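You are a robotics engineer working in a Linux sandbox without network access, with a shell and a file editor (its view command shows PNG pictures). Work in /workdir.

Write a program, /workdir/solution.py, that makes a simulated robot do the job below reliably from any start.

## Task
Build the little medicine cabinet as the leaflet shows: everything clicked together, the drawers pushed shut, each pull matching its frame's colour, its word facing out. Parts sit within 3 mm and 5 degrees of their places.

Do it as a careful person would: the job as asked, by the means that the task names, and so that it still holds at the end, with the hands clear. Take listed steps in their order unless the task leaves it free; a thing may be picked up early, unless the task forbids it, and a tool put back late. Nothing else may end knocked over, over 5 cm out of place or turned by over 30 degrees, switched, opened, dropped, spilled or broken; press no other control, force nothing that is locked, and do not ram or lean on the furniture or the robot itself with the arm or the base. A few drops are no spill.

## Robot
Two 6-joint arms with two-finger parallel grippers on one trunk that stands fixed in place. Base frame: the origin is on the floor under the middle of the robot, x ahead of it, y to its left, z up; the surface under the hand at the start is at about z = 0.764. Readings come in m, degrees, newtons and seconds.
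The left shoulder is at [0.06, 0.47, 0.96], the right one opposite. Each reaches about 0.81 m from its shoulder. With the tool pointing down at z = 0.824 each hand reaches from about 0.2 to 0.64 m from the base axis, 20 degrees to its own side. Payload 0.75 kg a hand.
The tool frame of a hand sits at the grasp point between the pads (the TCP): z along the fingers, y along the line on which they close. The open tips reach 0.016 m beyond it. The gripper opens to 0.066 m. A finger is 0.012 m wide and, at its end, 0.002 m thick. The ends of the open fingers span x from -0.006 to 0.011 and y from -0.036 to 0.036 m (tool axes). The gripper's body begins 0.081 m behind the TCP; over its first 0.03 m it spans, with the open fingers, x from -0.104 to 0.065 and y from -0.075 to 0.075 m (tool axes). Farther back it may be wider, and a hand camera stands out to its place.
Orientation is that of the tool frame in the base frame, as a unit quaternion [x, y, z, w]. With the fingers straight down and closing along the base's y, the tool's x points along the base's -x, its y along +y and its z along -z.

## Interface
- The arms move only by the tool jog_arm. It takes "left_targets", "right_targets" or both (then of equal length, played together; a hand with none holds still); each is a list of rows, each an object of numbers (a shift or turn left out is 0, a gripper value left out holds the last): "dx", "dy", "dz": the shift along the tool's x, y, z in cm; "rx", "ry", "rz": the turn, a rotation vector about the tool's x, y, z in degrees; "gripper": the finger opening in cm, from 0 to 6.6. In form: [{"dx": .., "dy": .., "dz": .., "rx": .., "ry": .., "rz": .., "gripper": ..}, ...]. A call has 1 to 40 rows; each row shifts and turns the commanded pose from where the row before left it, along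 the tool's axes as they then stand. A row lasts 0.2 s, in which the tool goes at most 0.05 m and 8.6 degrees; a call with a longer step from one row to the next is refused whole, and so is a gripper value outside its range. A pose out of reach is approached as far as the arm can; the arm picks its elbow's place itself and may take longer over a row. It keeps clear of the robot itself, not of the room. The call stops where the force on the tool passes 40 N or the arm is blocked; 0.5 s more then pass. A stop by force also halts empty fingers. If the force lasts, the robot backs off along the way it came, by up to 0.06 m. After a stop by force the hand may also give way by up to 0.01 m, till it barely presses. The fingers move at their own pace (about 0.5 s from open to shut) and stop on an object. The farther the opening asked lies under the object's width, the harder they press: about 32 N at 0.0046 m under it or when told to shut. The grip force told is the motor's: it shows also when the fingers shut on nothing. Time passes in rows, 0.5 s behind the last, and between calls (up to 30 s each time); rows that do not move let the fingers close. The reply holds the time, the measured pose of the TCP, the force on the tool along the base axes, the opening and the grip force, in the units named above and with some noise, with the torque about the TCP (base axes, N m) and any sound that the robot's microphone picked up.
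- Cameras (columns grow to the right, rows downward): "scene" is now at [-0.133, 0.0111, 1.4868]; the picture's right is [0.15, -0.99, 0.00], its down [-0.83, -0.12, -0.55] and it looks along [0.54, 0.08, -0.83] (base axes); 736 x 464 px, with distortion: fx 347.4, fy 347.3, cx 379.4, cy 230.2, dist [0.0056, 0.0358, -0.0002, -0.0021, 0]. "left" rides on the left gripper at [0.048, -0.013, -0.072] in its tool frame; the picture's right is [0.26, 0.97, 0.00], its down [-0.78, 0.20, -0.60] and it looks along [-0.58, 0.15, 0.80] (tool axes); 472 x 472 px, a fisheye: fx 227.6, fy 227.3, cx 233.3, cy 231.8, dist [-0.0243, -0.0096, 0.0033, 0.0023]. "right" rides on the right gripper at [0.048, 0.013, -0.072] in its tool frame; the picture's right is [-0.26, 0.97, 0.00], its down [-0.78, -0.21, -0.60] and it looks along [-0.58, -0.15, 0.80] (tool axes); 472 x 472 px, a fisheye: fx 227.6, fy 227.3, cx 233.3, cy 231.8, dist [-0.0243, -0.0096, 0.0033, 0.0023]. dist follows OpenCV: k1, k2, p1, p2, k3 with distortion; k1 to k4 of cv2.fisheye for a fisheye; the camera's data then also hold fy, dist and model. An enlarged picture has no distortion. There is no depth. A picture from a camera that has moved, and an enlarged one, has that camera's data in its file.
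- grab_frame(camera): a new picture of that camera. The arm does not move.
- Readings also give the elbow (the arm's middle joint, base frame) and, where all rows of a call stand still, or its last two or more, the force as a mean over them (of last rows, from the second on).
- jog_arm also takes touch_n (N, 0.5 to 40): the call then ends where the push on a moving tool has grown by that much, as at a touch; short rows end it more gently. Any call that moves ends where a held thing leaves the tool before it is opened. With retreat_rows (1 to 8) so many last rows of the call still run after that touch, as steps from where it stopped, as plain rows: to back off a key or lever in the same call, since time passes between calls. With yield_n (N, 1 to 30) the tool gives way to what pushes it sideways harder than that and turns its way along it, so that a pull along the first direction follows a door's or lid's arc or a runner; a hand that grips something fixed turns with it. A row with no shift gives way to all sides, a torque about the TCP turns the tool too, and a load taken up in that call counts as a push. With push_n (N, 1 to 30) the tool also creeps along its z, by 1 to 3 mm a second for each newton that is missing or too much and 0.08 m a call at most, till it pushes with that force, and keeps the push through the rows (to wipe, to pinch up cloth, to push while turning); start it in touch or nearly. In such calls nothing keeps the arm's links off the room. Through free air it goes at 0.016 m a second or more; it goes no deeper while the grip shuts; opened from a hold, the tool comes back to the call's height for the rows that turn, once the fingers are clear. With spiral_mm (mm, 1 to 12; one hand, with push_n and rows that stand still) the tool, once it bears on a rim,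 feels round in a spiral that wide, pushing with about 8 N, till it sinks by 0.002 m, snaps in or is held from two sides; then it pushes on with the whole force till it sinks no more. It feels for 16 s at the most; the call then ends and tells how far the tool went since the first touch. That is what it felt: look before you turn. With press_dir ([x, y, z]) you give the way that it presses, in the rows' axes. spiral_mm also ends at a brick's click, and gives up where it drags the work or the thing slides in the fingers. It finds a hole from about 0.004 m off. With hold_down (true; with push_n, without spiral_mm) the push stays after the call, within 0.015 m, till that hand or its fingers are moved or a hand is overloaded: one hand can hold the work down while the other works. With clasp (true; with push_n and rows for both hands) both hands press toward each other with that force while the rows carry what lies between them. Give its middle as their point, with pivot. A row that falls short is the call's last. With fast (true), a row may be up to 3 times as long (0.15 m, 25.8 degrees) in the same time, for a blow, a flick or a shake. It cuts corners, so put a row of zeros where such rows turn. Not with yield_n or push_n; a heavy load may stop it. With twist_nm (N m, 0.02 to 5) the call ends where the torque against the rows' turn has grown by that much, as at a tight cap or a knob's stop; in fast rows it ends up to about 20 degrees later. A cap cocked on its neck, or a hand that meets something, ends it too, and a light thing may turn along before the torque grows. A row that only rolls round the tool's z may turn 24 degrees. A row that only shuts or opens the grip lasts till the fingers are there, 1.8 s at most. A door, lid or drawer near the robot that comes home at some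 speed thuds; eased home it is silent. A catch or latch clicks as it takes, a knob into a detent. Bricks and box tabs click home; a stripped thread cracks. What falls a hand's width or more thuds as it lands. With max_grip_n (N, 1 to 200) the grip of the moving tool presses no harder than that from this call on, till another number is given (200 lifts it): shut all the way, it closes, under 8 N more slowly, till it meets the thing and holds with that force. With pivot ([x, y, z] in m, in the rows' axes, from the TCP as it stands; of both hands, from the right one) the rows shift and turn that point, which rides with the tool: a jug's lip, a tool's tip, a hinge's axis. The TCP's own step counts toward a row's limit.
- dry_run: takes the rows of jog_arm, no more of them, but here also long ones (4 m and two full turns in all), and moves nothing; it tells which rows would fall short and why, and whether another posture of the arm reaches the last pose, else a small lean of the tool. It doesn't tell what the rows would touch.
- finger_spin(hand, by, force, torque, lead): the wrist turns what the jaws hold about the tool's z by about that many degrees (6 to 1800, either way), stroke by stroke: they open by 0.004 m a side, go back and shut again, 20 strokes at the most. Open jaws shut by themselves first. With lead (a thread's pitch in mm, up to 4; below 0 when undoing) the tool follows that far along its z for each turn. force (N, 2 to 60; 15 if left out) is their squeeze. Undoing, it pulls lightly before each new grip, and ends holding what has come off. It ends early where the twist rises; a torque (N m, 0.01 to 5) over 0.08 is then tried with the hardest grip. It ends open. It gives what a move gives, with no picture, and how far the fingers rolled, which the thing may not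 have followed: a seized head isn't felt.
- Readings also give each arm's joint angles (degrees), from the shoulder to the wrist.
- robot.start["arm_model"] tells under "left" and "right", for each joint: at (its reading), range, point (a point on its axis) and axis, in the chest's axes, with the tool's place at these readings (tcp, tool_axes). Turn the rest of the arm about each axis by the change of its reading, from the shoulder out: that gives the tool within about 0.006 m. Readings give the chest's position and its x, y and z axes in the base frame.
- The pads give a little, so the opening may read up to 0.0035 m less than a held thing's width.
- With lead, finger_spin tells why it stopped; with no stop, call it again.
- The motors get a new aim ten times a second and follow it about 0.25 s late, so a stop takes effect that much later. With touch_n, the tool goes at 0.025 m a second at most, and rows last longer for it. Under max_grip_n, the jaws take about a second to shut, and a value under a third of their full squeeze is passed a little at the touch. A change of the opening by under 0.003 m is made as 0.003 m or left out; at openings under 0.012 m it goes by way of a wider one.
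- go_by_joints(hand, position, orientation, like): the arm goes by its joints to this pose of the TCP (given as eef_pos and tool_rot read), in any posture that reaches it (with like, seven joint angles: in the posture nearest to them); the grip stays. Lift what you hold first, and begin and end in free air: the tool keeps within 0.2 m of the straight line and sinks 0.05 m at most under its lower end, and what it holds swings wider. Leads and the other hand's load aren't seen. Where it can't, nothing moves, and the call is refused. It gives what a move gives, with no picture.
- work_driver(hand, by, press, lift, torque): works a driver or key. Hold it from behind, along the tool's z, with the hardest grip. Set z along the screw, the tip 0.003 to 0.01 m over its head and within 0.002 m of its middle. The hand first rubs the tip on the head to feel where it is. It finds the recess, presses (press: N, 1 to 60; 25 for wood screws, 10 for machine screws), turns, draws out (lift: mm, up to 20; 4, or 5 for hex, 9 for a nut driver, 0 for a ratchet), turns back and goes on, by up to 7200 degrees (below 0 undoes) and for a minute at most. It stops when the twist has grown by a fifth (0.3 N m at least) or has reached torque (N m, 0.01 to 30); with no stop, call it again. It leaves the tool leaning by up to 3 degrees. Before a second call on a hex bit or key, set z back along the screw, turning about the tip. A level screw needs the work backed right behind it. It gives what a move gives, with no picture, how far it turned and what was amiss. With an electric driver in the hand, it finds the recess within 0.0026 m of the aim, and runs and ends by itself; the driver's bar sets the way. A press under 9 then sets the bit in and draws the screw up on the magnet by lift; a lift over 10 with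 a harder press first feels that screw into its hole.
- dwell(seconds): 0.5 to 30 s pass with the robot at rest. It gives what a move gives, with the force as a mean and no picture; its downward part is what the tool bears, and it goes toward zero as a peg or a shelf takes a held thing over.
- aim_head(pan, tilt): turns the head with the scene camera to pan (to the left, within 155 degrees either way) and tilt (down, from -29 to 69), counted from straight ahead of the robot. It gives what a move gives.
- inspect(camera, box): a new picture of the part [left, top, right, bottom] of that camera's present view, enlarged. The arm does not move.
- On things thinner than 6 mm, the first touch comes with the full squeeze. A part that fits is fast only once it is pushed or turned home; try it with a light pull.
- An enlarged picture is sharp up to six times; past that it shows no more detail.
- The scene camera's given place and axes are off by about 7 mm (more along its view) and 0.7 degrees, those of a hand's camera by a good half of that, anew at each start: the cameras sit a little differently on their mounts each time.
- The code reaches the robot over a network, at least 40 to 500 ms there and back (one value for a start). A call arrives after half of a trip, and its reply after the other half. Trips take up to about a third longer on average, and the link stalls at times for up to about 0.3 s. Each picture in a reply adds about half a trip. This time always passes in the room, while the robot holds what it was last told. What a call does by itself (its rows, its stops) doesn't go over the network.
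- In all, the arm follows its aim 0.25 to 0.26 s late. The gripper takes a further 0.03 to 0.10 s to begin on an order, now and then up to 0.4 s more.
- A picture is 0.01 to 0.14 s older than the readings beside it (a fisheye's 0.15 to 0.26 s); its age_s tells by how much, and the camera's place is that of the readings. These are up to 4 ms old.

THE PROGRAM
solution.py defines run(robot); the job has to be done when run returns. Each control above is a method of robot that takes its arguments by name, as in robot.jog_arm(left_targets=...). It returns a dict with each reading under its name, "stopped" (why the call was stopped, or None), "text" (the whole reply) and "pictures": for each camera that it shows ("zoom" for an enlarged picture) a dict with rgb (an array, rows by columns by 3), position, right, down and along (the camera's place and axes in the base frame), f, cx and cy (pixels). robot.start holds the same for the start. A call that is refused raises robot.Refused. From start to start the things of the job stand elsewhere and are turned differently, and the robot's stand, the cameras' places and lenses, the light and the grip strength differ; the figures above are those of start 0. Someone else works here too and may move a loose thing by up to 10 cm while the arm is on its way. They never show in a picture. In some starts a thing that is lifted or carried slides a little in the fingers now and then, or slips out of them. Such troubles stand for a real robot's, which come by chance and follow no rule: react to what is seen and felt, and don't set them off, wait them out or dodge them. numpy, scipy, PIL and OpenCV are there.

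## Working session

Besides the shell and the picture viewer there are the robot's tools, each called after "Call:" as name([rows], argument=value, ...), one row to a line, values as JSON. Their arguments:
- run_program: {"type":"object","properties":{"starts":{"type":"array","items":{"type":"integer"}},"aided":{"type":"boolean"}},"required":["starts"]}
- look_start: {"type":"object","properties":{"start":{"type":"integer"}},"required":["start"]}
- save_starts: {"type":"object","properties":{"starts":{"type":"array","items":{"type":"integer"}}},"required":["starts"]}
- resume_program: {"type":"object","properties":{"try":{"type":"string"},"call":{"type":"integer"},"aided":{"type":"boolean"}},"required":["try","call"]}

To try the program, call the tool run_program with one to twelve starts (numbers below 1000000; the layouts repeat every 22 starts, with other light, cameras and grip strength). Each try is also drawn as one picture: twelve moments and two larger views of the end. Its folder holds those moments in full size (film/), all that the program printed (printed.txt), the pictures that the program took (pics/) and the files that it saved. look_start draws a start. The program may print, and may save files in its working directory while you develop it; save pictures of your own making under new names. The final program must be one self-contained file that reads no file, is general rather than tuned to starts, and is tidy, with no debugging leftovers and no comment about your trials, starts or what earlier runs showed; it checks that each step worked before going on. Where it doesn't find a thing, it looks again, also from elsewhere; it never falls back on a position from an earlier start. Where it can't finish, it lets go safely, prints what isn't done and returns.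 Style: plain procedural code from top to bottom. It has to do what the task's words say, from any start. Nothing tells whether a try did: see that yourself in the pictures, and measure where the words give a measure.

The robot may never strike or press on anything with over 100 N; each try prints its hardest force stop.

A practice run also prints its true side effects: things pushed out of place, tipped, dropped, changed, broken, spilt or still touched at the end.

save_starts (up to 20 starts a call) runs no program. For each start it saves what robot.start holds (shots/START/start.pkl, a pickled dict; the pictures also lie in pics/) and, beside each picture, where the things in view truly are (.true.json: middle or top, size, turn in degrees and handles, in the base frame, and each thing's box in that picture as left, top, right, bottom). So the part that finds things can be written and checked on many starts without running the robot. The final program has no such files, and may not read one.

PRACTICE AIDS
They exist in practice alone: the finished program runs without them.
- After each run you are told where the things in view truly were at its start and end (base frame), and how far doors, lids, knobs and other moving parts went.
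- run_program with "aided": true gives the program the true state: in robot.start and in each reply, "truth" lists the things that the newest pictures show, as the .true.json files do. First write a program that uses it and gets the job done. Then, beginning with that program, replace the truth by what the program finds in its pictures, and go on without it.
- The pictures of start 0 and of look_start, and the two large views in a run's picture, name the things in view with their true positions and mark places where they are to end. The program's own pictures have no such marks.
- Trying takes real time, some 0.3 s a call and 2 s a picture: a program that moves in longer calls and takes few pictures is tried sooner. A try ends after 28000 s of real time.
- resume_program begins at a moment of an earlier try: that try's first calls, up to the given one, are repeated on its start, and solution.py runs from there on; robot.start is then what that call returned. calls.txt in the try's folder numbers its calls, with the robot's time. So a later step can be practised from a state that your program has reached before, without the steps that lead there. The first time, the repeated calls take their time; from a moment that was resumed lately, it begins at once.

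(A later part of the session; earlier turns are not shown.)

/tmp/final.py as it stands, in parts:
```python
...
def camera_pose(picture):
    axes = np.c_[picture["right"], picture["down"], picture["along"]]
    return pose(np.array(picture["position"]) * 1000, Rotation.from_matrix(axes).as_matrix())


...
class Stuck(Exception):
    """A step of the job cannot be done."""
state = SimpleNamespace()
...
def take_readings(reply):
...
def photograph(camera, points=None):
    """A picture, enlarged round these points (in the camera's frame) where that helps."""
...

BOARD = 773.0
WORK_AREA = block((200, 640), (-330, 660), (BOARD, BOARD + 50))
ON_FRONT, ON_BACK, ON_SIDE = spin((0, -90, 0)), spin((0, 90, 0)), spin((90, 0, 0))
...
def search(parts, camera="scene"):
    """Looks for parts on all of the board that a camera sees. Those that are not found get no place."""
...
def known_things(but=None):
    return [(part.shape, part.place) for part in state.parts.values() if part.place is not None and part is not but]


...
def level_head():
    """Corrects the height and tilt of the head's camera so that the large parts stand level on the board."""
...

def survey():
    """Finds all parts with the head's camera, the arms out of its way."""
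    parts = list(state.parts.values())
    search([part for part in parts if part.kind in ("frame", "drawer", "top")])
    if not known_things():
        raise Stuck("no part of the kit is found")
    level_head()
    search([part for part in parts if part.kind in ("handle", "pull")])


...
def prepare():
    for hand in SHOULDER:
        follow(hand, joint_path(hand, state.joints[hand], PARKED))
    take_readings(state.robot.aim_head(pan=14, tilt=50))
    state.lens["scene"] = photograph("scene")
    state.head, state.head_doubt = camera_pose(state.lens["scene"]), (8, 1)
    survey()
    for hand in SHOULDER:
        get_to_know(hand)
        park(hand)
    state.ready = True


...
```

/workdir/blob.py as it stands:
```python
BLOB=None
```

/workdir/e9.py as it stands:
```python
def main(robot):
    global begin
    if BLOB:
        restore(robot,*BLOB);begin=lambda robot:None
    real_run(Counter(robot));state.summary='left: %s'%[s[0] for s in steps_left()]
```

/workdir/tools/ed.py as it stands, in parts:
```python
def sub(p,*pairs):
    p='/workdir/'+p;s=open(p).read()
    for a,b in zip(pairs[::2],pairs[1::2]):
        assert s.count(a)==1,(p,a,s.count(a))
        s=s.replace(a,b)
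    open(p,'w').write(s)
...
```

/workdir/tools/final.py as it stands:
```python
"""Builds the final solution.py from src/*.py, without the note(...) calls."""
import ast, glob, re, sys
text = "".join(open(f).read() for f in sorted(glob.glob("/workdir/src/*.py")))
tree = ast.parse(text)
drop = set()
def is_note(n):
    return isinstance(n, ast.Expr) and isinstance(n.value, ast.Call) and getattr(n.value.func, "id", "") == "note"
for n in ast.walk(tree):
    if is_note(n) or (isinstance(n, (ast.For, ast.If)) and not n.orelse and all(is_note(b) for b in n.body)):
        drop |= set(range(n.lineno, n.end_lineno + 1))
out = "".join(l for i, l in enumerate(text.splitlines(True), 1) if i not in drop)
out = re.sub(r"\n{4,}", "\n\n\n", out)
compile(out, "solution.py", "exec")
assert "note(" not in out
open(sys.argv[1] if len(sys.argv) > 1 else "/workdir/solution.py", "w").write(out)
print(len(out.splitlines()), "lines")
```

```bash
cd /workdir; cat src/j_fit.py
```

```text
# ---------------------------------------------------------------- fitting parts together

# How far from its seat a part first meets the cabinet, and how far it may then be off to the side.
ENTRY = {"frame": (5.3, 0.7), "top": (5, 0.7), "handle": (9.7, 0.6), "pull": (8.6, 0.4)}


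def about_point(covariance, shape, place):
    """The covariance of a shape's pose, for the origin of the frame in which the shape has that place."""
    lever = carried(place @ pose(middle_of(shape)))
    return lever @ covariance @ lever.T


def watch(hand, part, goal):
    """Brings a free hand's camera to where it sees, from the side, a part meet the cabinet. Returns whether it can."""
    things = known_things() + [(hand_shape(round(state.gap[other_hand(hand)])), tool(other_hand(hand)))]
    corners = apply(goal, part.shape["edges"][::len(part.shape["edges"]) // 25, :3])
    point, side = apply(goal, part.middle * (part.kind != "drawer")), np.sign(-SHOULDER[hand][1])
    options = []
    for yaw, slope, reach, dip in product((45, 60, 75, 90), (15, 25, 35, 45), (200, 250, 300), (26, 40, 55, 68)):
        swing = turn((heading(goal if part.kind in ("drawer", "pull") else UPRIGHT) + side * yaw) * Z)
        camera = point - reach * swing @ turn(slope * Y) @ X
        view = pose(camera, swing @ turn((90 + slope + dip) * Y)) @ pose(-state.mount[hand][:3, 3])
        options.append((strain(hand, view) + abs(yaw - 70) / 40 + slope / 40 + reach / 200, camera, view))
    best = np.inf, None
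    for cost, camera, view in sorted(options, key=lambda option: option[0]):
        if cost >= best[0]:
            break
        screens = [solid @ inv(place) for shape, place in things if shape is not part.shape for solid in shape["solids"]]
        screens += [solid @ inv(view) for solid in hand_shape(66)["solids"][:4]]
        cost += 3 * np.mean(first_hit(screens, camera, corners)[0] < 0.97)
        cost += 0.3 * max(25 - room_for_arm(hand, joints_to(hand, view), 66, things), 0)
        if cost < best[0]:
            best = cost, view
    if best[1] is None:
        return False
    note("watch", hand, best[0], np.int32(best[1][:3, 3]), np.int32(joints_to(hand, best[1])))
    travel(hand, joints_to(hand, best[1]), 66)
    take_bearings(hand)
    return True


def fused(views, prior):
    """The pose that agrees best with several (share, pose, covariance) and, weakly, with a prior one."""
    information, pull = np.diag(np.repeat((6.0, 5.0), 3) ** -2), np.zeros(6)
    for _, seen, doubt in views.values():
        information, pull = information + inv(doubt), pull + inv(doubt) @ gap_between(prior, seen)
    return moved(prior, inv(information) @ pull)


def sight(hand, cameras, goal, seat, base):
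    """Corrects the pose that the held part is to get, and its grip, from how the cameras see it beside its base.

    cameras: for each, where on the cabinet it last saw the seat.
    base: the shape that has the seat, its place on the cabinet, and the cabinet's other pieces.
    """
    part = state.held[hand]
    shape, base_seat, others = base
    points = np.r_[around(part.shape, part.place, 10), around(part.shape, goal, 20)]
    pictures = {camera: photograph(camera, None if camera == hand else apply(inv(eye(camera)), points)) for camera in cameras}
    check_grip(hand)
    if hand in cameras:
        look_at_load(hand, pictures[hand])
        cameras[hand] = inv(cabinet().place) @ goal
    prior, views = inv(goal) @ part.place, {}
    for spread, (camera, picture) in product(((5, 4), (2, 1.5)), pictures.items()):
        seen_goal = cabinet().place @ cameras[camera]
        seen = part.place if camera == hand else seen_goal @ fused(views, prior)
        screens = placed(others, seen_goal @ inv(seat))
        screens += hand_and_load(hand)[:1] if camera == hand else [(hand_shape(round(state.gap[hand])), seen @ part.grip)]
        found, base_share, base_doubt = look(camera, shape, seen_goal @ inv(seat) @ base_seat, (spread[0], 1),
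                                             screens + [(part.shape, seen)], picture, (6, 1.5))
        if base_share < 0.5:
            continue
        found_goal = found @ inv(base_seat) @ seat
        cameras[camera] = inv(cabinet().place) @ found_goal
        if camera == hand:
            seen, share, part_doubt = look(camera, part.shape, seen, (0.5, 1), screens + [(shape, found)], picture, (2, 1))
        else:
            seen, share, part_doubt = look(camera, part.shape, found_goal @ inv(seen_goal) @ seen, spread,
                                           screens + [(shape, found)], picture, (6, 5))
        if share < 0.6 or (camera in views and share + base_share < views[camera][0] - 0.05):
            continue
        ray = np.r_[seen[:3, :3].T @ unit((seen - eye(camera))[:3, 3]), 0, 0, 0]
        doubt = about_point(part_doubt, part.shape, UPRIGHT) + about_point(base_doubt, shape, inv(seen) @ found)
        doubt += np.diag(np.repeat((0.2, 0.3 + 1.2 * (camera == hand)), 3) ** 2) + np.outer(ray, ray) * 2.5 ** 2
        views[camera] = share + base_share, inv(found_goal) @ seen, doubt
        note("sight", camera, gap_between(UPRIGHT, views[camera][1]), np.sqrt(np.diag(doubt)))
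    if not views:
        raise Stuck(f"the place for the {part.name} is not seen")
    relative = fused(views, prior)
    note("relative", gap_between(UPRIGHT, relative), list(views))
    held = pose(rotation=goal[:3, :3] @ relative[:3, :3])
    held[:3, 3] = (tool(hand) - held @ part.grip)[:3, 3]
    part.place, part.grip = held, inv(held) @ tool(hand)
    return held @ inv(relative)


def cabinet_stays():
    before = cabinet().place
    if not check_cabinet() or norm((cabinet().place - before)[:3, 3]) > 15:
        raise Stuck("the cabinet is no longer where it was")


def drop_in(hand, seat, base):
    """Lowers the held part onto its base till it has caught there."""
    part = state.held[hand]
    entry, fine = ENTRY[part.kind]
    hover(hand, cabinet().place @ seat @ part.grip, (entry + 22) * Z)
    look_at_load(hand)
    cameras = [other_hand(hand)] * watch(other_hand(hand), part, shift(z=entry) @ cabinet().place @ seat)
    cameras = dict.fromkeys(cameras + ["scene"] + [hand] * (part.kind == "pull"), seat)
    cabinet_stays()
    goal = sight(hand, cameras, cabinet().place @ seat, seat, base)
    state.snapped = False
    for _ in range(8):
        follow(hand, straight_path(hand, state.joints[hand], joints_to(hand, shift(z=entry + 14) @ goal @ part.grip), 8))
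        follow(hand, straight_path(hand, state.joints[hand], above(hand, shift(z=entry) @ goal @ part.grip, 5), 4))
        goal = sight(hand, cameras, goal, seat, base)
        note("truth", part.name.split()[0], "blue drawer frame")
        foot = inv(part.grip) @ shift(z=-50 * (part.kind == "frame"))
        if np.abs(gap_between(goal, part.place)[[0, 1, 3, 4, 5]]).max() > 3.5:
            continue
        line_up(hand, shift(z=entry) @ goal @ part.grip, foot, fine)
        lower(hand, (part.place - goal)[2, 3] - entry + 6)
        note("lowered", gap_between(shift(z=entry) @ goal, part.place), state.force[hand])
        if state.snapped:
            return
        goal = sight(hand, cameras, goal, seat, base)
        note("truth", part.name.split()[0], "blue drawer frame")
        miss = gap_between(shift(z=entry) @ goal, part.place)
        if miss[2] < -2 and norm(miss[:2]) < 2.5:
            return
    raise Stuck(f"the {part.name} does not go into its place")


def run_up(hand, goal):
    """Brings the held drawer's back end close before the middle of the frame's opening."""
    part, end, offset = state.held[hand], shift(x=110), np.zeros(6)
    for _ in range(6):
        move_through(hand, [moved(goal @ shift(x=x) @ end, offset) @ inv(end) @ part.grip for x in (-127, -114)], 5)
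        miss = gap_between(goal @ shift(x=-114) @ end, part.place @ end)
        note("miss", miss)
        if (np.abs(miss) < (2.5, 1.3, 0.8, 1, 1.2, 1.2)).all():
            return
        offset -= 0.3 * miss


def slide_in(hand, level, short):
    """Carries the held drawer into its frame, till it is about `short` of being shut or slips. Returns how far it is out."""
    part, seat, base = state.held[hand], slot(level) @ shift(z=2.3), (cabinet().shape, UPRIGHT, [])
    hover(hand, cabinet().place @ seat @ shift(x=-126) @ part.grip, 4 * Z)
    look_at_load(hand)
    cameras = [other_hand(hand)] * watch(other_hand(hand), part, cabinet().place @ seat @ shift(x=-115))
    cameras = dict.fromkeys(cameras + ["scene", hand], seat)
    cabinet_stays()
    goal = sight(hand, cameras, cabinet().place @ seat, seat, base)
    move_through(hand, [goal @ shift(x=x) @ part.grip for x in (-126, -116)], 5)
    try:
        for _ in range(10):
            goal = sight(hand, cameras, goal, seat, base)
            out = -gap_between(goal, part.place)[0]
            note("truth", "small drawer", "blue drawer frame")
            if out < short + 4:
                return out
            if out > 107:
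                run_up(hand, goal)
                glide(hand, (-gap_between(goal, part.place)[0] - 102) * goal[:3, 0], 2, free=False)
            else:
                move_through(hand, [goal @ shift(x=-max(out - 26, short)) @ part.grip], 4, free=False)
            before = cabinet().place
            check_cabinet()
            goal = cabinet().place @ inv(before) @ goal
        raise Stuck(f"the {part.name} does not go into its frame")
    except Stuck:
        if not grips(hand):
            return -gap_between(goal, part.place)[0]
        move_through(hand, [goal @ shift(x=-126) @ part.grip], 5, free=False)
        raise


def fingertip_pose(point, direction, back):
    """The hand and tool pose that best bring the shut fingertips to a point, along a direction, from `back` before it."""
    tips, options = np.concatenate(finger_shape(0)["corners"]), []
    for lean, yaw, roll in product(range(0, 61, 10), range(0, 360, 15), range(0, 360, 45)):
        approach = turn(yaw * Z) @ turn(-lean * Y) @ -Z
        if (lean or not yaw) and approach @ direction > 0.3:
            target = grasp_at(point, approach, turn(roll * approach) @ turn(yaw * Z) @ Y, 0)
            ends = apply(target, tips[tips[:, 2] > 0]) - point
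            target = pose(-ends[ends @ direction > (ends @ direction).max() - 0.5].mean(0)) @ target
            options += [(strain(hand, target) + 3 * (1 - approach @ direction), hand, target) for hand in SHOULDER]
    best = np.inf, None, None
    for cost, hand, target in sorted(options, key=lambda option: option[0]):
        if cost >= best[0]:
            break
        cost += approach_cost(hand, pose(-5 * direction) @ target, 0, [-back * direction / 2, -back * direction], known_things())
        if cost < best[0]:
            best = cost, hand, target
    note("fingertip", best[1], best[0], best[1] and np.int32(joints_to(best[1], best[2])), best[1] and best[2][:3, 2])
    return best[1:]
```

```bash
cd /workdir; cat tools/ed.py | head -30; python3 - <<'EOF'
import sys; sys.path.insert(0,'tools')
from ed import sub, func
s=open('src/a_geom.py').read()
doc='''"""Builds the medicine cabinet in the order of its leaflet.

The parts are found by fitting their shapes to the cameras' pictures, and the same pictures tell where the
hands truly are. Each part is carried to the cabinet, lined up under the cameras and pressed till it clicks.
After each step the cabinet and the loose parts are measured again, and a step that did not work is repeated.
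"""

'''
if not s.startswith('"""'):
    open('src/a_geom.py','w').write(doc+s)
sub('src/g_find.py','BOARD = 773.0\n','TABLE, BOARD_THICKNESS = 764.0, 9.0\nBOARD = TABLE + BOARD_THICKNESS\n')
sub('src/i_hand.py','''def survey():
    """Finds all parts with the head's camera, the arms out of its way."""
    parts = list(state.parts.values())
    search([part for part in parts if part.kind in ("frame", "drawer", "top")])
    if not known_things():
        raise Stuck("no part of the kit is found")
    level_head()
''','''def face_kit(large_parts):
    """Turns the head till its camera sees large parts of the kit."""
    for pan, tilt in ((14, 50), (-12, 50), (40, 50), (14, 35), (14, 64)):
        take_readings(state.robot.aim_head(pan=pan, tilt=tilt))
        state.lens["scene"] = photograph("scene")
        state.head, state.head_doubt = camera_pose(state.lens["scene"]), (8, 1)
        with suppress(Stuck):
            search(large_parts)
        if known_things():
            return
    raise Stuck("no part of the kit is found")


def survey():
    """Finds all parts with the head's camera, the arms out of its way."""
    parts = list(state.parts.values())
    for part in parts:
        part.place = None
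    face_kit([part for part in parts if part.kind in ("frame", "drawer", "top")])
    level_head()
''','''    take_readings(state.robot.aim_head(pan=14, tilt=50))
    state.lens["scene"] = photograph("scene")
    state.head, state.head_doubt = camera_pose(state.lens["scene"]), (8, 1)
    survey()
''','''    survey()
''')
sub('tools/final.py','''out = re.sub(r"\\n{4,}", "\\n\\n\\n", out)''','''out = re.sub(r"\\n{4,}", "\\n\\n\\n", out)
out = re.sub(r"\\n+(# -{20})", r"\\n\\n\\n\\1", out)''')
EOF
sed -n 1,50p src/i_hand.py; python3 tools/final.py /tmp/final.py; awk 'length>130' /tmp/final.py | wc -l; ./mk.sh blob.py e9.py; cp -r src /tmp/src_036
```

```text
def sub(p,*pairs):
    p='/workdir/'+p;s=open(p).read()
    for a,b in zip(pairs[::2],pairs[1::2]):
        assert s.count(a)==1,(p,a,s.count(a))
        s=s.replace(a,b)
    open(p,'w').write(s)
def func(p,name,new):
    import re
    p='/workdir/'+p;s=open(p).read()
    m=re.search(r'^(@cache\n)?def '+name+r'\(.*?(?=\n\n\n|\n*\Z)',s,re.S|re.M);assert m,name
    s=s[:m.start()]+new.strip('\n')+s[m.end():]
    open(p,'w').write(re.sub(r'\n{4,}','\n\n\n',s))


# ---------------------------------------------------------------- getting ready

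def park(hand):
    if np.abs(state.joints[hand] - PARKED).max() > 4:
        travel(hand, PARKED)


def face_kit(large_parts):
    """Turns the head till its camera sees large parts of the kit."""
    for pan, tilt in ((14, 50), (-12, 50), (40, 50), (14, 35), (14, 64)):
        take_readings(state.robot.aim_head(pan=pan, tilt=tilt))
        state.lens["scene"] = photograph("scene")
        state.head, state.head_doubt = camera_pose(state.lens["scene"]), (8, 1)
        with suppress(Stuck):
            search(large_parts)
        if known_things():
            return
    raise Stuck("no part of the kit is found")


def survey():
    """Finds all parts with the head's camera, the arms out of its way."""
    parts = list(state.parts.values())
    for part in parts:
        part.place = None
    face_kit([part for part in parts if part.kind in ("frame", "drawer", "top")])
    level_head()
    search([part for part in parts if part.kind in ("handle", "pull")])
    for part in parts:
        note("found", part.name, None if part.place is None else part.place[:3, 3], None if part.place is None else turn_vector(part.place))


def view_towards(hand, point, reach, height, lean):
    """A pose over the board from which the hand's camera looks outward, towards a point."""
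    way = unit((point - SHOULDER[hand]) * (1, 1, 0))
    axes = turn(np.degrees(np.arctan2(way[1], way[0])) * Z) @ turn((180 - lean) * Y)
    return pose(SHOULDER[hand] * (1, 1, 0) + way * reach + (BOARD + height) * Z, axes)


def overlook(hand, point):
    """Brings a free hand's camera to where it sees the board round a point. Returns whether it can."""
    reach = norm((point - SHOULDER[hand])[:2]) - 170
    if state.held[hand] is not None or reach > 560:
        return False
    park(other_hand(hand))
    travel(hand, joints_to(hand, view_towards(hand, point, np.clip(reach, 280, 470), 240, -5)), 66)
    take_bearings(hand)
    return True
1988 lines
2
```

Call:
run_program(starts=[44,45,46,47,48,49,50,51,52,53,54,55], aided=true)

```text
start 44: the program ran to its end; ended at 1538 s after 738 calls; force stops 0; side effects: none; picture: runs/036_start44/film.png
truly, at the start (base frame, m): blue drawer frame middle [0.445, 0.22, 0.801], turned -90.0 degrees; small drawer middle [0.34, 0.515, 0.794], turned -90.0 degrees; small drawer middle [0.34, 0.37, 0.794], turned -90.0 degrees; small drawer middle [0.34, 0.07, 0.794], turned -90.0 degrees; green drawer frame middle [0.505, 0.37, 0.8], turned -90.0 degrees; yellow drawer frame middle [0.505, 0.515, 0.8], turned -90.0 degrees; cabinet top middle [0.505, 0.07, 0.783], turned -90.0 degrees; carrying handle middle [0.54, -0.07, 0.794], turned -90.0 degrees; blue drawer pull middle [0.274, -0.076, 0.781], turned 165.0 degrees; green drawer pull middle [0.488, -0.024, 0.781], turned 57.0 degrees; yellow drawer pull middle [0.414, -0.082, 0.781], turned 6.0 degrees; medicine cabinet kit board middle [0.415, 0.22, 0.768], turned -90.0 degrees; medicine cabinet leaflet middle [0.707, 0.207, 0.897],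 turned -92.0 degrees
truly, at the end (base frame, m): blue drawer frame middle [0.448, 0.226, 0.801], turned -90.0 degrees; small drawer middle [0.434, 0.227, 0.904], turned -91.0 degrees; small drawer middle [0.434, 0.227, 0.853], turned -90.0 degrees; small drawer middle [0.433, 0.227, 0.803], turned -90.0 degrees; green drawer frame middle [0.448, 0.226, 0.852], turned -90.0 degrees; yellow drawer frame middle [0.448, 0.226, 0.902], turned -91.0 degrees; cabinet top middle [0.448, 0.226, 0.935], turned -91.0 degrees; carrying handle middle [0.448, 0.226, 0.954], turned -91.0 degrees; blue drawer pull middle [0.376, 0.227, 0.797], turned -90.0 degrees; green drawer pull middle [0.376, 0.228, 0.847], turned -89.0 degrees; yellow drawer pull middle [0.376, 0.228, 0.897], turned -90.0 degrees; yellow t-shirt middle [0.377, -0.427, 0.775], its own corners (two of the hem, then the upper outer ends) [[0.486, -0.4, 0.777], [0.485, -0.475, 0.772], [0.406, -0.494, 0.773], [0.406, -0.364, 0.775]], the middle of its top edge [0.488, -0.423, 0.773], 29% lying open; right tool box catch middle [0.638, -0.427, 0.896], turned to 0.0 degrees (shut 0.0, open 100.0); medicine cabinet kit board middle [0.415, 0.22, 0.768], turned -90.0 degrees
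truly, parts that move: right tool box catch turns from 0 (shut) to 100 (open) degrees: 0 at the start, 0 to 0 on the way, 0 at the end
left: [] []

start 45: the program ran to its end; ended at 1349 s after 675 calls; force stops 0; side effects: none; picture: runs/036_start45/film.png
truly, at the start (base frame, m): blue drawer frame middle [0.443, 0.213, 0.801], turned -90.0 degrees; small drawer middle [0.339, 0.508, 0.794], turned -90.0 degrees; small drawer middle [0.339, 0.363, 0.794], turned -90.0 degrees; small drawer middle [0.338, 0.063, 0.794], turned -90.0 degrees; green drawer frame middle [0.503, 0.363, 0.8], turned -90.0 degrees; yellow drawer frame middle [0.503, 0.508, 0.8], turned -90.0 degrees; cabinet top middle [0.503, 0.063, 0.783], turned -90.0 degrees; carrying handle middle [0.538, -0.077, 0.794], turned -90.0 degrees; blue drawer pull middle [0.373, -0.124, 0.781], turned 134.0 degrees; green drawer pull middle [0.373, -0.023, 0.781], turned -29.0 degrees; yellow drawer pull middle [0.278, -0.112, 0.781], turned 81.0 degrees; medicine cabinet kit board middle [0.413, 0.213, 0.768], turned -90.0 degrees; medicine cabinet leaflet middle [0.7, 0.235, 0.897], turned -91.0 degrees
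truly, at the end (base frame, m): blue drawer frame middle [0.483, 0.213, 0.801], turned -88.0 degrees; small drawer middle [0.468, 0.214, 0.904], turned -88.0 degrees; small drawer middle [0.468, 0.214, 0.853], turned -88.0 degrees; small drawer middle [0.468, 0.213, 0.803], turned -88.0 degrees; green drawer frame middle [0.483, 0.213, 0.852], turned -88.0 degrees; yellow drawer frame middle [0.483, 0.213, 0.902], turned -88.0 degrees; cabinet top middle [0.483, 0.213, 0.935], turned -88.0 degrees; carrying handle middle [0.483, 0.213, 0.954], turned -87.0 degrees; blue drawer pull middle [0.411, 0.211, 0.797], turned -87.0 degrees; green drawer pull middle [0.411, 0.211, 0.847], turned -87.0 degrees; yellow drawer pull middle [0.411, 0.211, 0.897], turned -87.0 degrees; yellow t-shirt middle [0.376, -0.428, 0.775], its own corners (two of the hem, then the upper outer ends) [[0.486, -0.4, 0.777], [0.485, -0.475, 0.772], [0.406, -0.494, 0.773], [0.406, -0.364, 0.775]], the middle of its top edge [0.488, -0.423, 0.773], 29% lying open; right tool box catch middle [0.638, -0.427, 0.896], turned to 0.0 degrees (shut 0.0, open 100.0); medicine cabinet kit board middle [0.413, 0.213, 0.768], turned -90.0 degrees
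truly, parts that move: right tool box catch turns from 0 (shut) to 100 (open) degrees: 0 at the start, 0 to 0 on the way, 0 at the end
left: [] []

start 46: the program ran to its end; ended at 1695 s after 753 calls; force stops 0; side effects: none; picture: runs/036_start46/film.png
truly, at the start (base frame, m): blue drawer frame middle [0.445, 0.22, 0.801], turned -90.0 degrees; small drawer middle [0.341, 0.515, 0.794], turned -90.0 degrees; small drawer middle [0.34, 0.37, 0.794], turned -90.0 degrees; small drawer middle [0.334, 0.06, 0.794], turned 7.0 degrees; green drawer frame middle [0.505, 0.37, 0.8], turned -90.0 degrees; yellow drawer frame middle [0.505, 0.515, 0.8], turned -90.0 degrees; cabinet top middle [0.496, 0.061, 0.783], turned -143.0 degrees; carrying handle middle [0.54, -0.07, 0.794], turned -90.0 degrees; blue drawer pull middle [0.404, -0.117, 0.781], turned 158.0 degrees; green drawer pull middle [0.472, -0.091, 0.781], turned 61.0 degrees; yellow drawer pull middle [0.262, -0.09, 0.781], turned -102.0 degrees; medicine cabinet kit board middle [0.415, 0.22, 0.768], turned -90.0 degrees
truly, at the end (base frame, m): blue drawer frame middle [0.456, 0.225, 0.801], turned -89.0 degrees; small drawer middle [0.442, 0.225, 0.904], turned -89.0 degrees; small drawer middle [0.442, 0.225, 0.853], turned -89.0 degrees; small drawer middle [0.442, 0.225, 0.803], turned -89.0 degrees; green drawer frame middle [0.456, 0.225, 0.852], turned -89.0 degrees; yellow drawer frame middle [0.456, 0.225, 0.902], turned -89.0 degrees; cabinet top middle [0.456, 0.225, 0.935], turned -89.0 degrees; carrying handle middle [0.456, 0.225, 0.954], turned -89.0 degrees; blue drawer pull middle [0.384, 0.225, 0.797], turned -88.0 degrees; green drawer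 pull middle [0.384, 0.225, 0.847], turned -89.0 degrees; yellow drawer pull middle [0.384, 0.225, 0.897], turned -88.0 degrees; yellow t-shirt middle [0.376, -0.428, 0.775], its own corners (two of the hem, then the upper outer ends) [[0.486, -0.4, 0.777], [0.485, -0.475, 0.772], [0.406, -0.494, 0.773], [0.406, -0.364, 0.775]], the middle of its top edge [0.488, -0.423, 0.773], 29% lying open; right tool box catch middle [0.638, -0.427, 0.896], turned to 0.0 degrees (shut 0.0, open 100.0); medicine cabinet kit board middle [0.415, 0.22, 0.768], turned -90.0 degrees
truly, parts that move: right tool box catch turns from 0 (shut) to 100 (open) degrees: 0 at the start, 0 to 0 on the way, 0 at the end
left: [] ['the blue pull is not where it was']

start 47: the program ran to its end; ended at 1274 s after 682 calls; force stops 0; side effects: none; picture: runs/036_start47/film.png
truly, at the start (base frame, m): blue drawer frame middle [0.445, 0.22, 0.801], turned -90.0 degrees; small drawer middle [0.34, 0.515, 0.794], turned -90.0 degrees; small drawer middle [0.34, 0.37, 0.794], turned -90.0 degrees; small drawer middle [0.34, 0.07, 0.794], turned -90.0 degrees; green drawer frame middle [0.505, 0.37, 0.8], turned -90.0 degrees; yellow drawer frame middle [0.505, 0.515, 0.8], turned -90.0 degrees; cabinet top middle [0.505, 0.07, 0.783], turned -90.0 degrees; carrying handle middle [0.54, -0.07, 0.794], turned -90.0 degrees; blue drawer pull middle [0.419, -0.043, 0.781], turned -48.0 degrees; green drawer pull middle [0.487, -0.108, 0.781], turned -54.0 degrees; yellow drawer pull middle [0.283, -0.094, 0.781], turned 108.0 degrees; yellow t-shirt middle [0.377, -0.427, 0.775], its own corners (two of the hem, then the upper outer ends) [[0.486, -0.4, 0.777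], [0.485, -0.475, 0.772], [0.406, -0.494, 0.773], [0.406, -0.364, 0.775]], the middle of its top edge [0.488, -0.423, 0.773], 29% lying open; right tool box catch middle [0.638, -0.427, 0.896], turned to 0.0 degrees (shut 0.0, open 100.0); tool box lid middle [0.75, -0.537, 0.93], turned to -0.0 degrees (shut 0.0, open 105.0); medicine cabinet kit board middle [0.415, 0.22, 0.768], turned -90.0 degrees; tool box middle [0.75, -0.54, 0.825], turned -180.0 degrees
truly, at the end (base frame, m): blue drawer frame middle [0.458, 0.225, 0.801], turned -88.0 degrees; small drawer middle [0.444, 0.225, 0.904], turned -88.0 degrees; small drawer middle [0.444, 0.225, 0.853], turned -88.0 degrees; small drawer middle [0.444, 0.225, 0.803], turned -88.0 degrees; green drawer frame middle [0.458, 0.225, 0.852], turned -88.0 degrees; yellow drawer frame middle [0.458, 0.225, 0.902], turned -88.0 degrees; cabinet top middle [0.458, 0.225, 0.935], turned -88.0 degrees; carrying handle middle [0.458, 0.225, 0.954], turned -88.0 degrees; blue drawer pull middle [0.386, 0.223, 0.797], turned -88.0 degrees; green drawer pull middle [0.386, 0.223, 0.847], turned -87.0 degrees; yellow drawer pull middle [0.386, 0.223, 0.897], turned -87.0 degrees; yellow t-shirt middle [0.377, -0.427, 0.775], its own corners (two of the hem, then the upper outer ends) [[0.486, -0.4, 0.777], [0.485, -0.475, 0.772], [0.406, -0.494, 0.773], [0.406, -0.364, 0.775]], the middle of its top edge [0.488, -0.423, 0.773], 29% lying open; right tool box catch middle [0.638, -0.427, 0.896], turned to 0.0 degrees (shut 0.0, open 100.0); medicine cabinet kit board middle [0.415, 0.22, 0.768], turned -90.0 degrees
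truly, parts that move: right tool box catch turns from 0 (shut) to 100 (open) degrees: 0 at the start, 0 to 0 on the way, 0 at the end; tool box lid turns from 0 (shut) to 105 (open) degrees: -0 at the start, -0 to -0 on the way, -0 at the end
left: [] []

start 48: the program ran to its end; ended at 1371 s after 708 calls; force stops 0; side effects: none; picture: runs/036_start48/film.png
truly, at the start (base frame, m): blue drawer frame middle [0.445, 0.12, 0.801], turned -90.0 degrees; small drawer middle [0.34, 0.415, 0.794], turned -90.0 degrees; small drawer middle [0.34, 0.27, 0.794], turned -90.0 degrees; small drawer middle [0.302, -0.056, 0.794], turned -178.0 degrees; green drawer frame middle [0.505, 0.27, 0.8], turned -90.0 degrees; yellow drawer frame middle [0.505, 0.415, 0.8], turned -90.0 degrees; cabinet top middle [0.505, -0.03, 0.783], turned -90.0 degrees; carrying handle middle [0.54, -0.17, 0.794], turned -90.0 degrees; blue drawer pull middle [0.393, -0.079, 0.781], turned 136.0 degrees; green drawer pull middle [0.445, -0.128, 0.781], turned 76.0 degrees; yellow drawer pull middle [0.306, -0.183, 0.781], turned -108.0 degrees; medicine cabinet kit board middle [0.415, 0.12, 0.768], turned -90.0 degrees
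truly, at the end (base frame, m): blue drawer frame middle [0.453, 0.129, 0.801], turned -88.0 degrees; small drawer middle [0.438, 0.129, 0.904], turned -89.0 degrees; small drawer middle [0.439, 0.129, 0.853], turned -88.0 degrees; small drawer middle [0.439, 0.128, 0.803], turned -88.0 degrees; green drawer frame middle [0.453, 0.129, 0.852], turned -88.0 degrees; yellow drawer frame middle [0.453, 0.129, 0.902], turned -89.0 degrees; cabinet top middle [0.453, 0.129, 0.935], turned -89.0 degrees; carrying handle middle [0.453, 0.129, 0.954], turned -89.0 degrees; blue drawer pull middle [0.381, 0.126, 0.797], turned -88.0 degrees; green drawer pull middle [0.381, 0.128, 0.847], turned -87.0 degrees; yellow drawer pull middle [0.38, 0.128, 0.897], turned -88.0 degrees; yellow t-shirt middle [0.377, -0.527, 0.775], its own corners (two of the hem, then the upper outer ends) [[0.486, -0.5, 0.777], [0.485, -0.575, 0.772], [0.406, -0.594, 0.773], [0.406, -0.464, 0.775]], the middle of its top edge [0.488, -0.523, 0.773], 29% lying open; right tool box catch middle [0.638, -0.527, 0.896], turned to 0.0 degrees (shut 0.0, open 100.0)
truly, parts that move: right tool box catch turns from 0 (shut) to 100 (open) degrees: 0 at the start, 0 to 0 on the way, 0 at the end
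left: [] []

start 49: the program ran to its end; ended at 1114 s after 552 calls; force stops 0; side effects: none; picture: runs/036_start49/film.png
truly, at the start (base frame, m): blue drawer frame middle [0.445, 0.22, 0.801], turned -90.0 degrees; small drawer middle [0.341, 0.515, 0.794], turned -90.0 degrees; small drawer middle [0.34, 0.37, 0.794], turned -90.0 degrees; small drawer middle [0.291, 0.043, 0.794], turned 176.0 degrees; green drawer frame middle [0.505, 0.37, 0.8], turned -90.0 degrees; yellow drawer frame middle [0.505, 0.515, 0.8], turned -90.0 degrees; cabinet top middle [0.505, 0.07, 0.783], turned -90.0 degrees; carrying handle middle [0.54, -0.07, 0.794], turned -90.0 degrees; blue drawer pull middle [0.411, 0.062, 0.781], turned 1.0 degrees; green drawer pull middle [0.41, 0.02, 0.781], turned -4.0 degrees; yellow drawer pull middle [0.404, -0.071, 0.781], turned 116.0 degrees; medicine cabinet kit board middle [0.415, 0.22, 0.768], turned -90.0 degrees; medicine cabinet leaflet middle [0.706, 0.23, 0.897], turned -90.0 degrees
truly, at the end (base frame, m): blue drawer frame middle [0.465, 0.216, 0.801], turned -85.0 degrees; small drawer middle [0.341, 0.515, 0.794], turned -90.0 degrees; small drawer middle [0.447, 0.215, 0.853], turned -84.0 degrees; small drawer middle [0.448, 0.215, 0.803], turned -84.0 degrees; green drawer frame middle [0.465, 0.216, 0.852], turned -84.0 degrees; yellow drawer frame middle [0.465, 0.216, 0.902], turned -85.0 degrees; cabinet top middle [0.465, 0.216, 0.935], turned -85.0 degrees; carrying handle middle [0.465, 0.216, 0.954], turned -85.0 degrees; blue drawer pull middle [0.39, 0.209, 0.797], turned -83.0 degrees; green drawer pull middle [0.39, 0.209, 0.848], turned 96.0 degrees; yellow drawer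 pull middle [0.404, -0.071, 0.781], turned 116.0 degrees; yellow t-shirt middle [0.376, -0.428, 0.775], its own corners (two of the hem, then the upper outer ends) [[0.486, -0.4, 0.777], [0.485, -0.475, 0.772], [0.406, -0.494, 0.773], [0.406, -0.364, 0.775]], the middle of its top edge [0.488, -0.423, 0.773], 29% lying open; right tool box catch middle [0.638, -0.427, 0.896], turned to 0.0 degrees (shut 0.0, open 100.0); medicine cabinet kit board middle [0.415, 0.22, 0.768], turned -90.0 degrees
truly, parts that move: right tool box catch turns from 0 (shut) to 100 (open) degrees: 0 at the start, 0 to 0 on the way, 0 at the end
left: ['push the drawer in the green frame shut', 'click the green pull on', 'put a drawer into the yellow frame', 'push the drawer in the yellow frame shut', 'click the yellow pull on', 'push the drawer in the blue frame shut'] ['the green pull is not where it was', 'the cabinet is no longer where it was', 'no hand reaches the third drawer to push it shut']

start 50: the program ran to its end; ended at 1404 s after 741 calls; force stops 0; side effects: none; picture: runs/036_start50/film.png
truly, at the start (base frame, m): blue drawer frame middle [0.439, 0.227, 0.801], turned -90.0 degrees; small drawer middle [0.335, 0.522, 0.794], turned -90.0 degrees; small drawer middle [0.334, 0.377, 0.794], turned -90.0 degrees; small drawer middle [0.282, 0.052, 0.794], turned -172.0 degrees; green drawer frame middle [0.499, 0.377, 0.8], turned -90.0 degrees; yellow drawer frame middle [0.499, 0.522, 0.8], turned -90.0 degrees; cabinet top middle [0.439, 0.079, 0.783], turned 177.0 degrees; carrying handle middle [0.533, -0.063, 0.794], turned -90.0 degrees; blue drawer pull middle [0.323, -0.132, 0.781], turned 25.0 degrees; green drawer pull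 middle [0.397, -0.074, 0.781], turned -153.0 degrees; yellow drawer pull middle [0.491, -0.08, 0.781], turned -61.0 degrees; medicine cabinet kit board middle [0.409, 0.227, 0.768], turned -90.0 degrees; medicine cabinet leaflet middle [0.701, 0.185, 0.897], turned -92.0 degrees
truly, at the end (base frame, m): blue drawer frame middle [0.449, 0.233, 0.801], turned -86.0 degrees; small drawer middle [0.435, 0.232, 0.904], turned -86.0 degrees; small drawer middle [0.435, 0.233, 0.853], turned -86.0 degrees; small drawer middle [0.435, 0.232, 0.803], turned -86.0 degrees; green drawer frame middle [0.449, 0.233, 0.852], turned -86.0 degrees; yellow drawer frame middle [0.449, 0.233, 0.902], turned -86.0 degrees; cabinet top middle [0.449, 0.233, 0.935], turned -86.0 degrees; carrying handle middle [0.449, 0.233, 0.954], turned -87.0 degrees; blue drawer pull middle [0.377, 0.229, 0.797], turned -86.0 degrees; green drawer pull middle [0.377, 0.229, 0.847], turned -85.0 degrees; yellow drawer pull middle [0.377, 0.229, 0.897], turned -86.0 degrees; yellow t-shirt middle [0.376, -0.428, 0.775], its own corners (two of the hem, then the upper outer ends) [[0.486, -0.4, 0.777], [0.485, -0.475, 0.772], [0.406, -0.494, 0.773], [0.406, -0.364, 0.775]], the middle of its top edge [0.488, -0.423, 0.773], 29% lying open; right tool box catch middle [0.638, -0.427, 0.896], turned to 0.0 degrees (shut 0.0, open 100.0); medicine cabinet kit board middle [0.409, 0.227, 0.768], turned -90.0 degrees
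truly, parts that move: right tool box catch turns from 0 (shut) to 100 (open) degrees: 0 at the start, 0 to 0 on the way, 0 at the end
left: [] []

start 51: the program ran to its end; ended at 1476 s after 756 calls; force stops 0; side effects: none; picture: runs/036_start51/film.png
truly, at the start (base frame, m): blue drawer frame middle [0.443, 0.222, 0.801], turned -90.0 degrees; small drawer middle [0.339, 0.517, 0.794], turned -90.0 degrees; small drawer middle [0.339, 0.372, 0.794], turned -90.0 degrees; small drawer middle [0.307, 0.06, 0.794], turned 63.0 degrees; green drawer frame middle [0.503, 0.372, 0.8], turned -90.0 degrees; yellow drawer frame middle [0.503, 0.517, 0.8], turned -90.0 degrees; cabinet top middle [0.503, 0.072, 0.783], turned -90.0 degrees; carrying handle middle [0.538, -0.068, 0.794], turned -90.0 degrees; blue drawer pull middle [0.374, -0.103, 0.781], turned -123.0 degrees; green drawer pull middle [0.413, -0.051, 0.781], turned 157.0 degrees; yellow drawer pull middle [0.326, -0.12, 0.781], turned -96.0 degrees; medicine cabinet kit board middle [0.413, 0.222, 0.768], turned -90.0 degrees; medicine cabinet leaflet middle [0.705, 0.22, 0.897], turned -90.0 degrees
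truly, at the end (base frame, m): blue drawer frame middle [0.487, 0.225, 0.801], turned -87.0 degrees; small drawer middle [0.472, 0.225, 0.904], turned -87.0 degrees; small drawer middle [0.472, 0.224, 0.853], turned -87.0 degrees; small drawer middle [0.472, 0.224, 0.803], turned -87.0 degrees; green drawer frame middle [0.487, 0.225, 0.852], turned -87.0 degrees; yellow drawer frame middle [0.487, 0.225, 0.902], turned -87.0 degrees; cabinet top middle [0.487, 0.225, 0.935], turned -87.0 degrees; carrying handle middle [0.487, 0.225, 0.954], turned -87.0 degrees; blue drawer pull middle [0.415, 0.221, 0.797], turned -87.0 degrees; green drawer pull middle [0.415, 0.222, 0.847], turned -86.0 degrees; yellow drawer pull middle [0.415, 0.222, 0.897], turned -86.0 degrees; yellow t-shirt middle [0.376, -0.428, 0.775], its own corners (two of the hem, then the upper outer ends) [[0.486, -0.4, 0.777], [0.485, -0.475, 0.772], [0.406, -0.494, 0.773], [0.406, -0.364, 0.775]], the middle of its top edge [0.488, -0.423, 0.773], 29% lying open; right tool box catch middle [0.638, -0.427, 0.896], turned to 0.0 degrees (shut 0.0, open 100.0); medicine cabinet kit board middle [0.414, 0.223, 0.768], turned -90.0 degrees
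truly, parts that move: right tool box catch turns from 0 (shut) to 100 (open) degrees: 0 at the start, 0 to 0 on the way, 0 at the end
left: [] ['the green pull is not where it was']

start 52: the program ran to its end; ended at 1358 s after 724 calls; force stops 0; side effects: none; picture: runs/036_start52/film.png
truly, at the start (base frame, m): blue drawer frame middle [0.445, 0.12, 0.801], turned -90.0 degrees; small drawer middle [0.34, 0.415, 0.794], turned -90.0 degrees; small drawer middle [0.34, 0.27, 0.794], turned -90.0 degrees; small drawer middle [0.34, -0.03, 0.794], turned -90.0 degrees; green drawer frame middle [0.505, 0.27, 0.8], turned -90.0 degrees; yellow drawer frame middle [0.505, 0.415, 0.8], turned -90.0 degrees; cabinet top middle [0.507, -0.039, 0.783], turned 14.0 degrees; carrying handle middle [0.54, -0.17, 0.794], turned -90.0 degrees; blue drawer pull middle [0.423, -0.205, 0.781], turned -15.0 degrees; green drawer pull middle [0.321, -0.137, 0.781], turned 134.0 degrees; yellow drawer pull middle [0.342, -0.193, 0.781], turned -166.0 degrees; medicine cabinet kit board middle [0.415, 0.12, 0.768], turned -90.0 degrees
truly, at the end (base frame, m): blue drawer frame middle [0.451, 0.125, 0.801], turned -89.0 degrees; small drawer middle [0.436, 0.125, 0.904], turned -89.0 degrees; small drawer middle [0.437, 0.125, 0.853], turned -89.0 degrees; small drawer middle [0.437, 0.125, 0.803], turned -89.0 degrees; green drawer frame middle [0.451, 0.125, 0.852], turned -89.0 degrees; yellow drawer frame middle [0.451, 0.125, 0.902], turned -89.0 degrees; cabinet top middle [0.451, 0.125, 0.935], turned 91.0 degrees; carrying handle middle [0.451, 0.125, 0.954], turned -89.0 degrees; blue drawer pull middle [0.379, 0.125, 0.797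], turned -88.0 degrees; green drawer pull middle [0.379, 0.125, 0.847], turned -88.0 degrees; yellow drawer pull middle [0.379, 0.124, 0.897], turned -88.0 degrees; yellow t-shirt middle [0.376, -0.528, 0.775], its own corners (two of the hem, then the upper outer ends) [[0.486, -0.5, 0.777], [0.485, -0.575, 0.772], [0.406, -0.594, 0.773], [0.406, -0.464, 0.775]], the middle of its top edge [0.488, -0.523, 0.773], 29% lying open; right tool box catch middle [0.638, -0.527, 0.896], turned to 0.0 degrees (shut 0.0, open 100.0)
truly, parts that move: right tool box catch turns from 0 (shut) to 100 (open) degrees: 0 at the start, 0 to 0 on the way, 0 at the end
left: [] []

start 53: the program ran to its end; ended at 1288 s after 706 calls; force stops 0; side effects: none; picture: runs/036_start53/film.png
truly, at the start (base frame, m): blue drawer frame middle [0.445, 0.22, 0.801], turned -90.0 degrees; small drawer middle [0.341, 0.515, 0.794], turned -90.0 degrees; small drawer middle [0.34, 0.37, 0.794], turned -90.0 degrees; small drawer middle [0.324, 0.057, 0.794], turned -20.0 degrees; green drawer frame middle [0.505, 0.37, 0.8], turned -90.0 degrees; yellow drawer frame middle [0.505, 0.515, 0.8], turned -90.0 degrees; cabinet top middle [0.505, 0.07, 0.783], turned -90.0 degrees; carrying handle middle [0.54, -0.07, 0.794], turned -90.0 degrees; blue drawer pull middle [0.369, -0.066, 0.781], turned -90.0 degrees; green drawer pull middle [0.42, -0.126, 0.781], turned 49.0 degrees; yellow drawer pull middle [0.309, -0.131, 0.781], turned -164.0 degrees; medicine cabinet kit board middle [0.415, 0.22, 0.768], turned -90.0 degrees; medicine cabinet leaflet middle [0.703, 0.246, 0.897], turned -89.0 degrees
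truly, at the end (base frame, m): blue drawer frame middle [0.454, 0.23, 0.801], turned -90.0 degrees; small drawer middle [0.439, 0.231, 0.904], turned -90.0 degrees; small drawer middle [0.439, 0.231, 0.853], turned -90.0 degrees; small drawer middle [0.439, 0.23, 0.803], turned -90.0 degrees; green drawer frame middle [0.454, 0.23, 0.852], turned -90.0 degrees; yellow drawer frame middle [0.454, 0.23, 0.902], turned -90.0 degrees; cabinet top middle [0.454, 0.23, 0.935], turned -90.0 degrees; carrying handle middle [0.454, 0.23, 0.954], turned -90.0 degrees; blue drawer pull middle [0.382, 0.23, 0.797], turned -90.0 degrees; green drawer pull middle [0.382, 0.231, 0.847], turned -89.0 degrees; yellow drawer pull middle [0.382, 0.231, 0.897], turned -89.0 degrees; yellow t-shirt middle [0.376, -0.428, 0.775], its own corners (two of the hem, then the upper outer ends) [[0.486, -0.4, 0.777], [0.485, -0.475, 0.772], [0.406, -0.494, 0.773], [0.406, -0.364, 0.775]], the middle of its top edge [0.488, -0.423, 0.773], 29% lying open; right tool box catch middle [0.638, -0.427, 0.896], turned to 0.0 degrees (shut 0.0, open 100.0); medicine cabinet kit board middle [0.415, 0.22, 0.768], turned -90.0 degrees
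truly, parts that move: right tool box catch turns from 0 (shut) to 100 (open) degrees: 0 at the start, 0 to 0 on the way, 0 at the end
left: [] ['the blue pull is not where it was']

start 54: the program ran to its end; ended at 1392 s after 769 calls; force stops 0; side effects: none; picture: runs/036_start54/film.png
truly, at the start (base frame, m): blue drawer frame middle [0.445, 0.12, 0.801], turned -90.0 degrees; small drawer middle [0.34, 0.415, 0.794], turned -90.0 degrees; small drawer middle [0.34, 0.27, 0.794], turned -90.0 degrees; small drawer middle [0.34, -0.03, 0.794], turned -90.0 degrees; green drawer frame middle [0.505, 0.27, 0.8], turned -90.0 degrees; yellow drawer frame middle [0.505, 0.415, 0.8], turned -90.0 degrees; cabinet top middle [0.505, -0.03, 0.783], turned -90.0 degrees; carrying handle middle [0.54, -0.17, 0.794], turned -90.0 degrees; blue drawer pull middle [0.345, -0.141, 0.781], turned -147.0 degrees; green drawer pull middle [0.471, -0.19, 0.781], turned -147.0 degrees; yellow drawer pull middle [0.304, -0.192, 0.781], turned -14.0 degrees; medicine cabinet kit board middle [0.415, 0.12, 0.768], turned -90.0 degrees; medicine cabinet leaflet middle [0.705, 0.12, 0.897], turned -90.0 degrees
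truly, at the end (base frame, m): blue drawer frame middle [0.455, 0.124, 0.801], turned -86.0 degrees; small drawer middle [0.441, 0.123, 0.904], turned -86.0 degrees; small drawer middle [0.441, 0.124, 0.853], turned -86.0 degrees; small drawer middle [0.44, 0.124, 0.803], turned -86.0 degrees; green drawer frame middle [0.455, 0.124, 0.852], turned -86.0 degrees; yellow drawer frame middle [0.455, 0.124, 0.902], turned -86.0 degrees; cabinet top middle [0.455, 0.124, 0.935], turned -86.0 degrees; carrying handle middle [0.455, 0.124, 0.954], turned -86.0 degrees; blue drawer pull middle [0.382, 0.12, 0.797], turned -86.0 degrees; green drawer pull middle [0.383, 0.12, 0.847], turned -86.0 degrees; yellow drawer pull middle [0.383, 0.119, 0.897], turned -85.0 degrees; yellow t-shirt middle [0.377, -0.527, 0.775], its own corners (two of the hem, then the upper outer ends) [[0.486, -0.5, 0.777], [0.485, -0.575, 0.772], [0.406, -0.594, 0.773], [0.406, -0.464, 0.775]], the middle of its top edge [0.488, -0.523, 0.773], 29% lying open; right tool box catch middle [0.638, -0.527, 0.896], turned to 0.0 degrees (shut 0.0, open 100.0)
truly, parts that move: right tool box catch turns from 0 (shut) to 100 (open) degrees: 0 at the start, 0 to 0 on the way, 0 at the end
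left: [] ['the second drawer is not where it was', 'no hand reaches the third drawer to push it shut', 'the cabinet is no longer where it was']

start 55: the program ran to its end; ended at 1294 s after 707 calls; force stops 0; side effects: none; picture: runs/036_start55/film.png
truly, at the start (base frame, m): blue drawer frame middle [0.445, 0.22, 0.801], turned -90.0 degrees; small drawer middle [0.341, 0.515, 0.794], turned -90.0 degrees; small drawer middle [0.34, 0.37, 0.794], turned -90.0 degrees; small drawer middle [0.334, 0.05, 0.794], turned -132.0 degrees; green drawer frame middle [0.505, 0.37, 0.8], turned -90.0 degrees; yellow drawer frame middle [0.505, 0.515, 0.8], turned -90.0 degrees; cabinet top middle [0.505, 0.07, 0.783], turned -90.0 degrees; carrying handle middle [0.54, -0.07, 0.794], turned -90.0 degrees; blue drawer pull middle [0.408, -0.119, 0.781], turned -85.0 degrees; green drawer pull middle [0.483, -0.133, 0.781], turned -33.0 degrees; yellow drawer pull middle [0.313, -0.138, 0.781], turned 85.0 degrees; medicine cabinet kit board middle [0.415, 0.22, 0.768], turned -90.0 degrees; medicine cabinet leaflet middle [0.707, 0.247, 0.897], turned -91.0 degrees; yellow t-shirt middle [0.376, -0.428, 0.775], its own corners (two of the hem, then the upper outer ends) [[0.486, -0.4, 0.777], [0.485, -0.475, 0.772], [0.406, -0.494, 0.773], [0.406, -0.364, 0.775]], the middle of its top edge [0.488, -0.423, 0.773], 29% lying open
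truly, at the end (base frame, m): blue drawer frame middle [0.458, 0.224, 0.801], turned -88.0 degrees; small drawer middle [0.443, 0.224, 0.904], turned -88.0 degrees; small drawer middle [0.443, 0.224, 0.853], turned -88.0 degrees; small drawer middle [0.443, 0.224, 0.803], turned -88.0 degrees; green drawer frame middle [0.458, 0.224, 0.852], turned -88.0 degrees; yellow drawer frame middle [0.458, 0.224, 0.902], turned -88.0 degrees; cabinet top middle [0.458, 0.224, 0.935], turned -88.0 degrees; carrying handle middle [0.458, 0.224, 0.954], turned -88.0 degrees; blue drawer pull middle [0.386, 0.222, 0.797], turned -87.0 degrees; green drawer pull middle [0.386, 0.222, 0.847], turned -86.0 degrees; yellow drawer pull middle [0.386, 0.221, 0.897], turned -87.0 degrees; yellow t-shirt middle [0.376, -0.428, 0.775], its own corners (two of the hem, then the upper outer ends) [[0.486, -0.4, 0.777], [0.485, -0.475, 0.772], [0.406, -0.494, 0.773], [0.406, -0.364, 0.775]], the middle of its top edge [0.488, -0.423, 0.773], 29% lying open; right tool box catch middle [0.638, -0.427, 0.896], turned to 0.0 degrees (shut 0.0, open 100.0); medicine cabinet kit board middle [0.415, 0.22, 0.768], turned -90.0 degrees
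truly, parts that move: right tool box catch turns from 0 (shut) to 100 (open) degrees: 0 at the start, 0 to 0 on the way, 0 at the end
left: [] []
```

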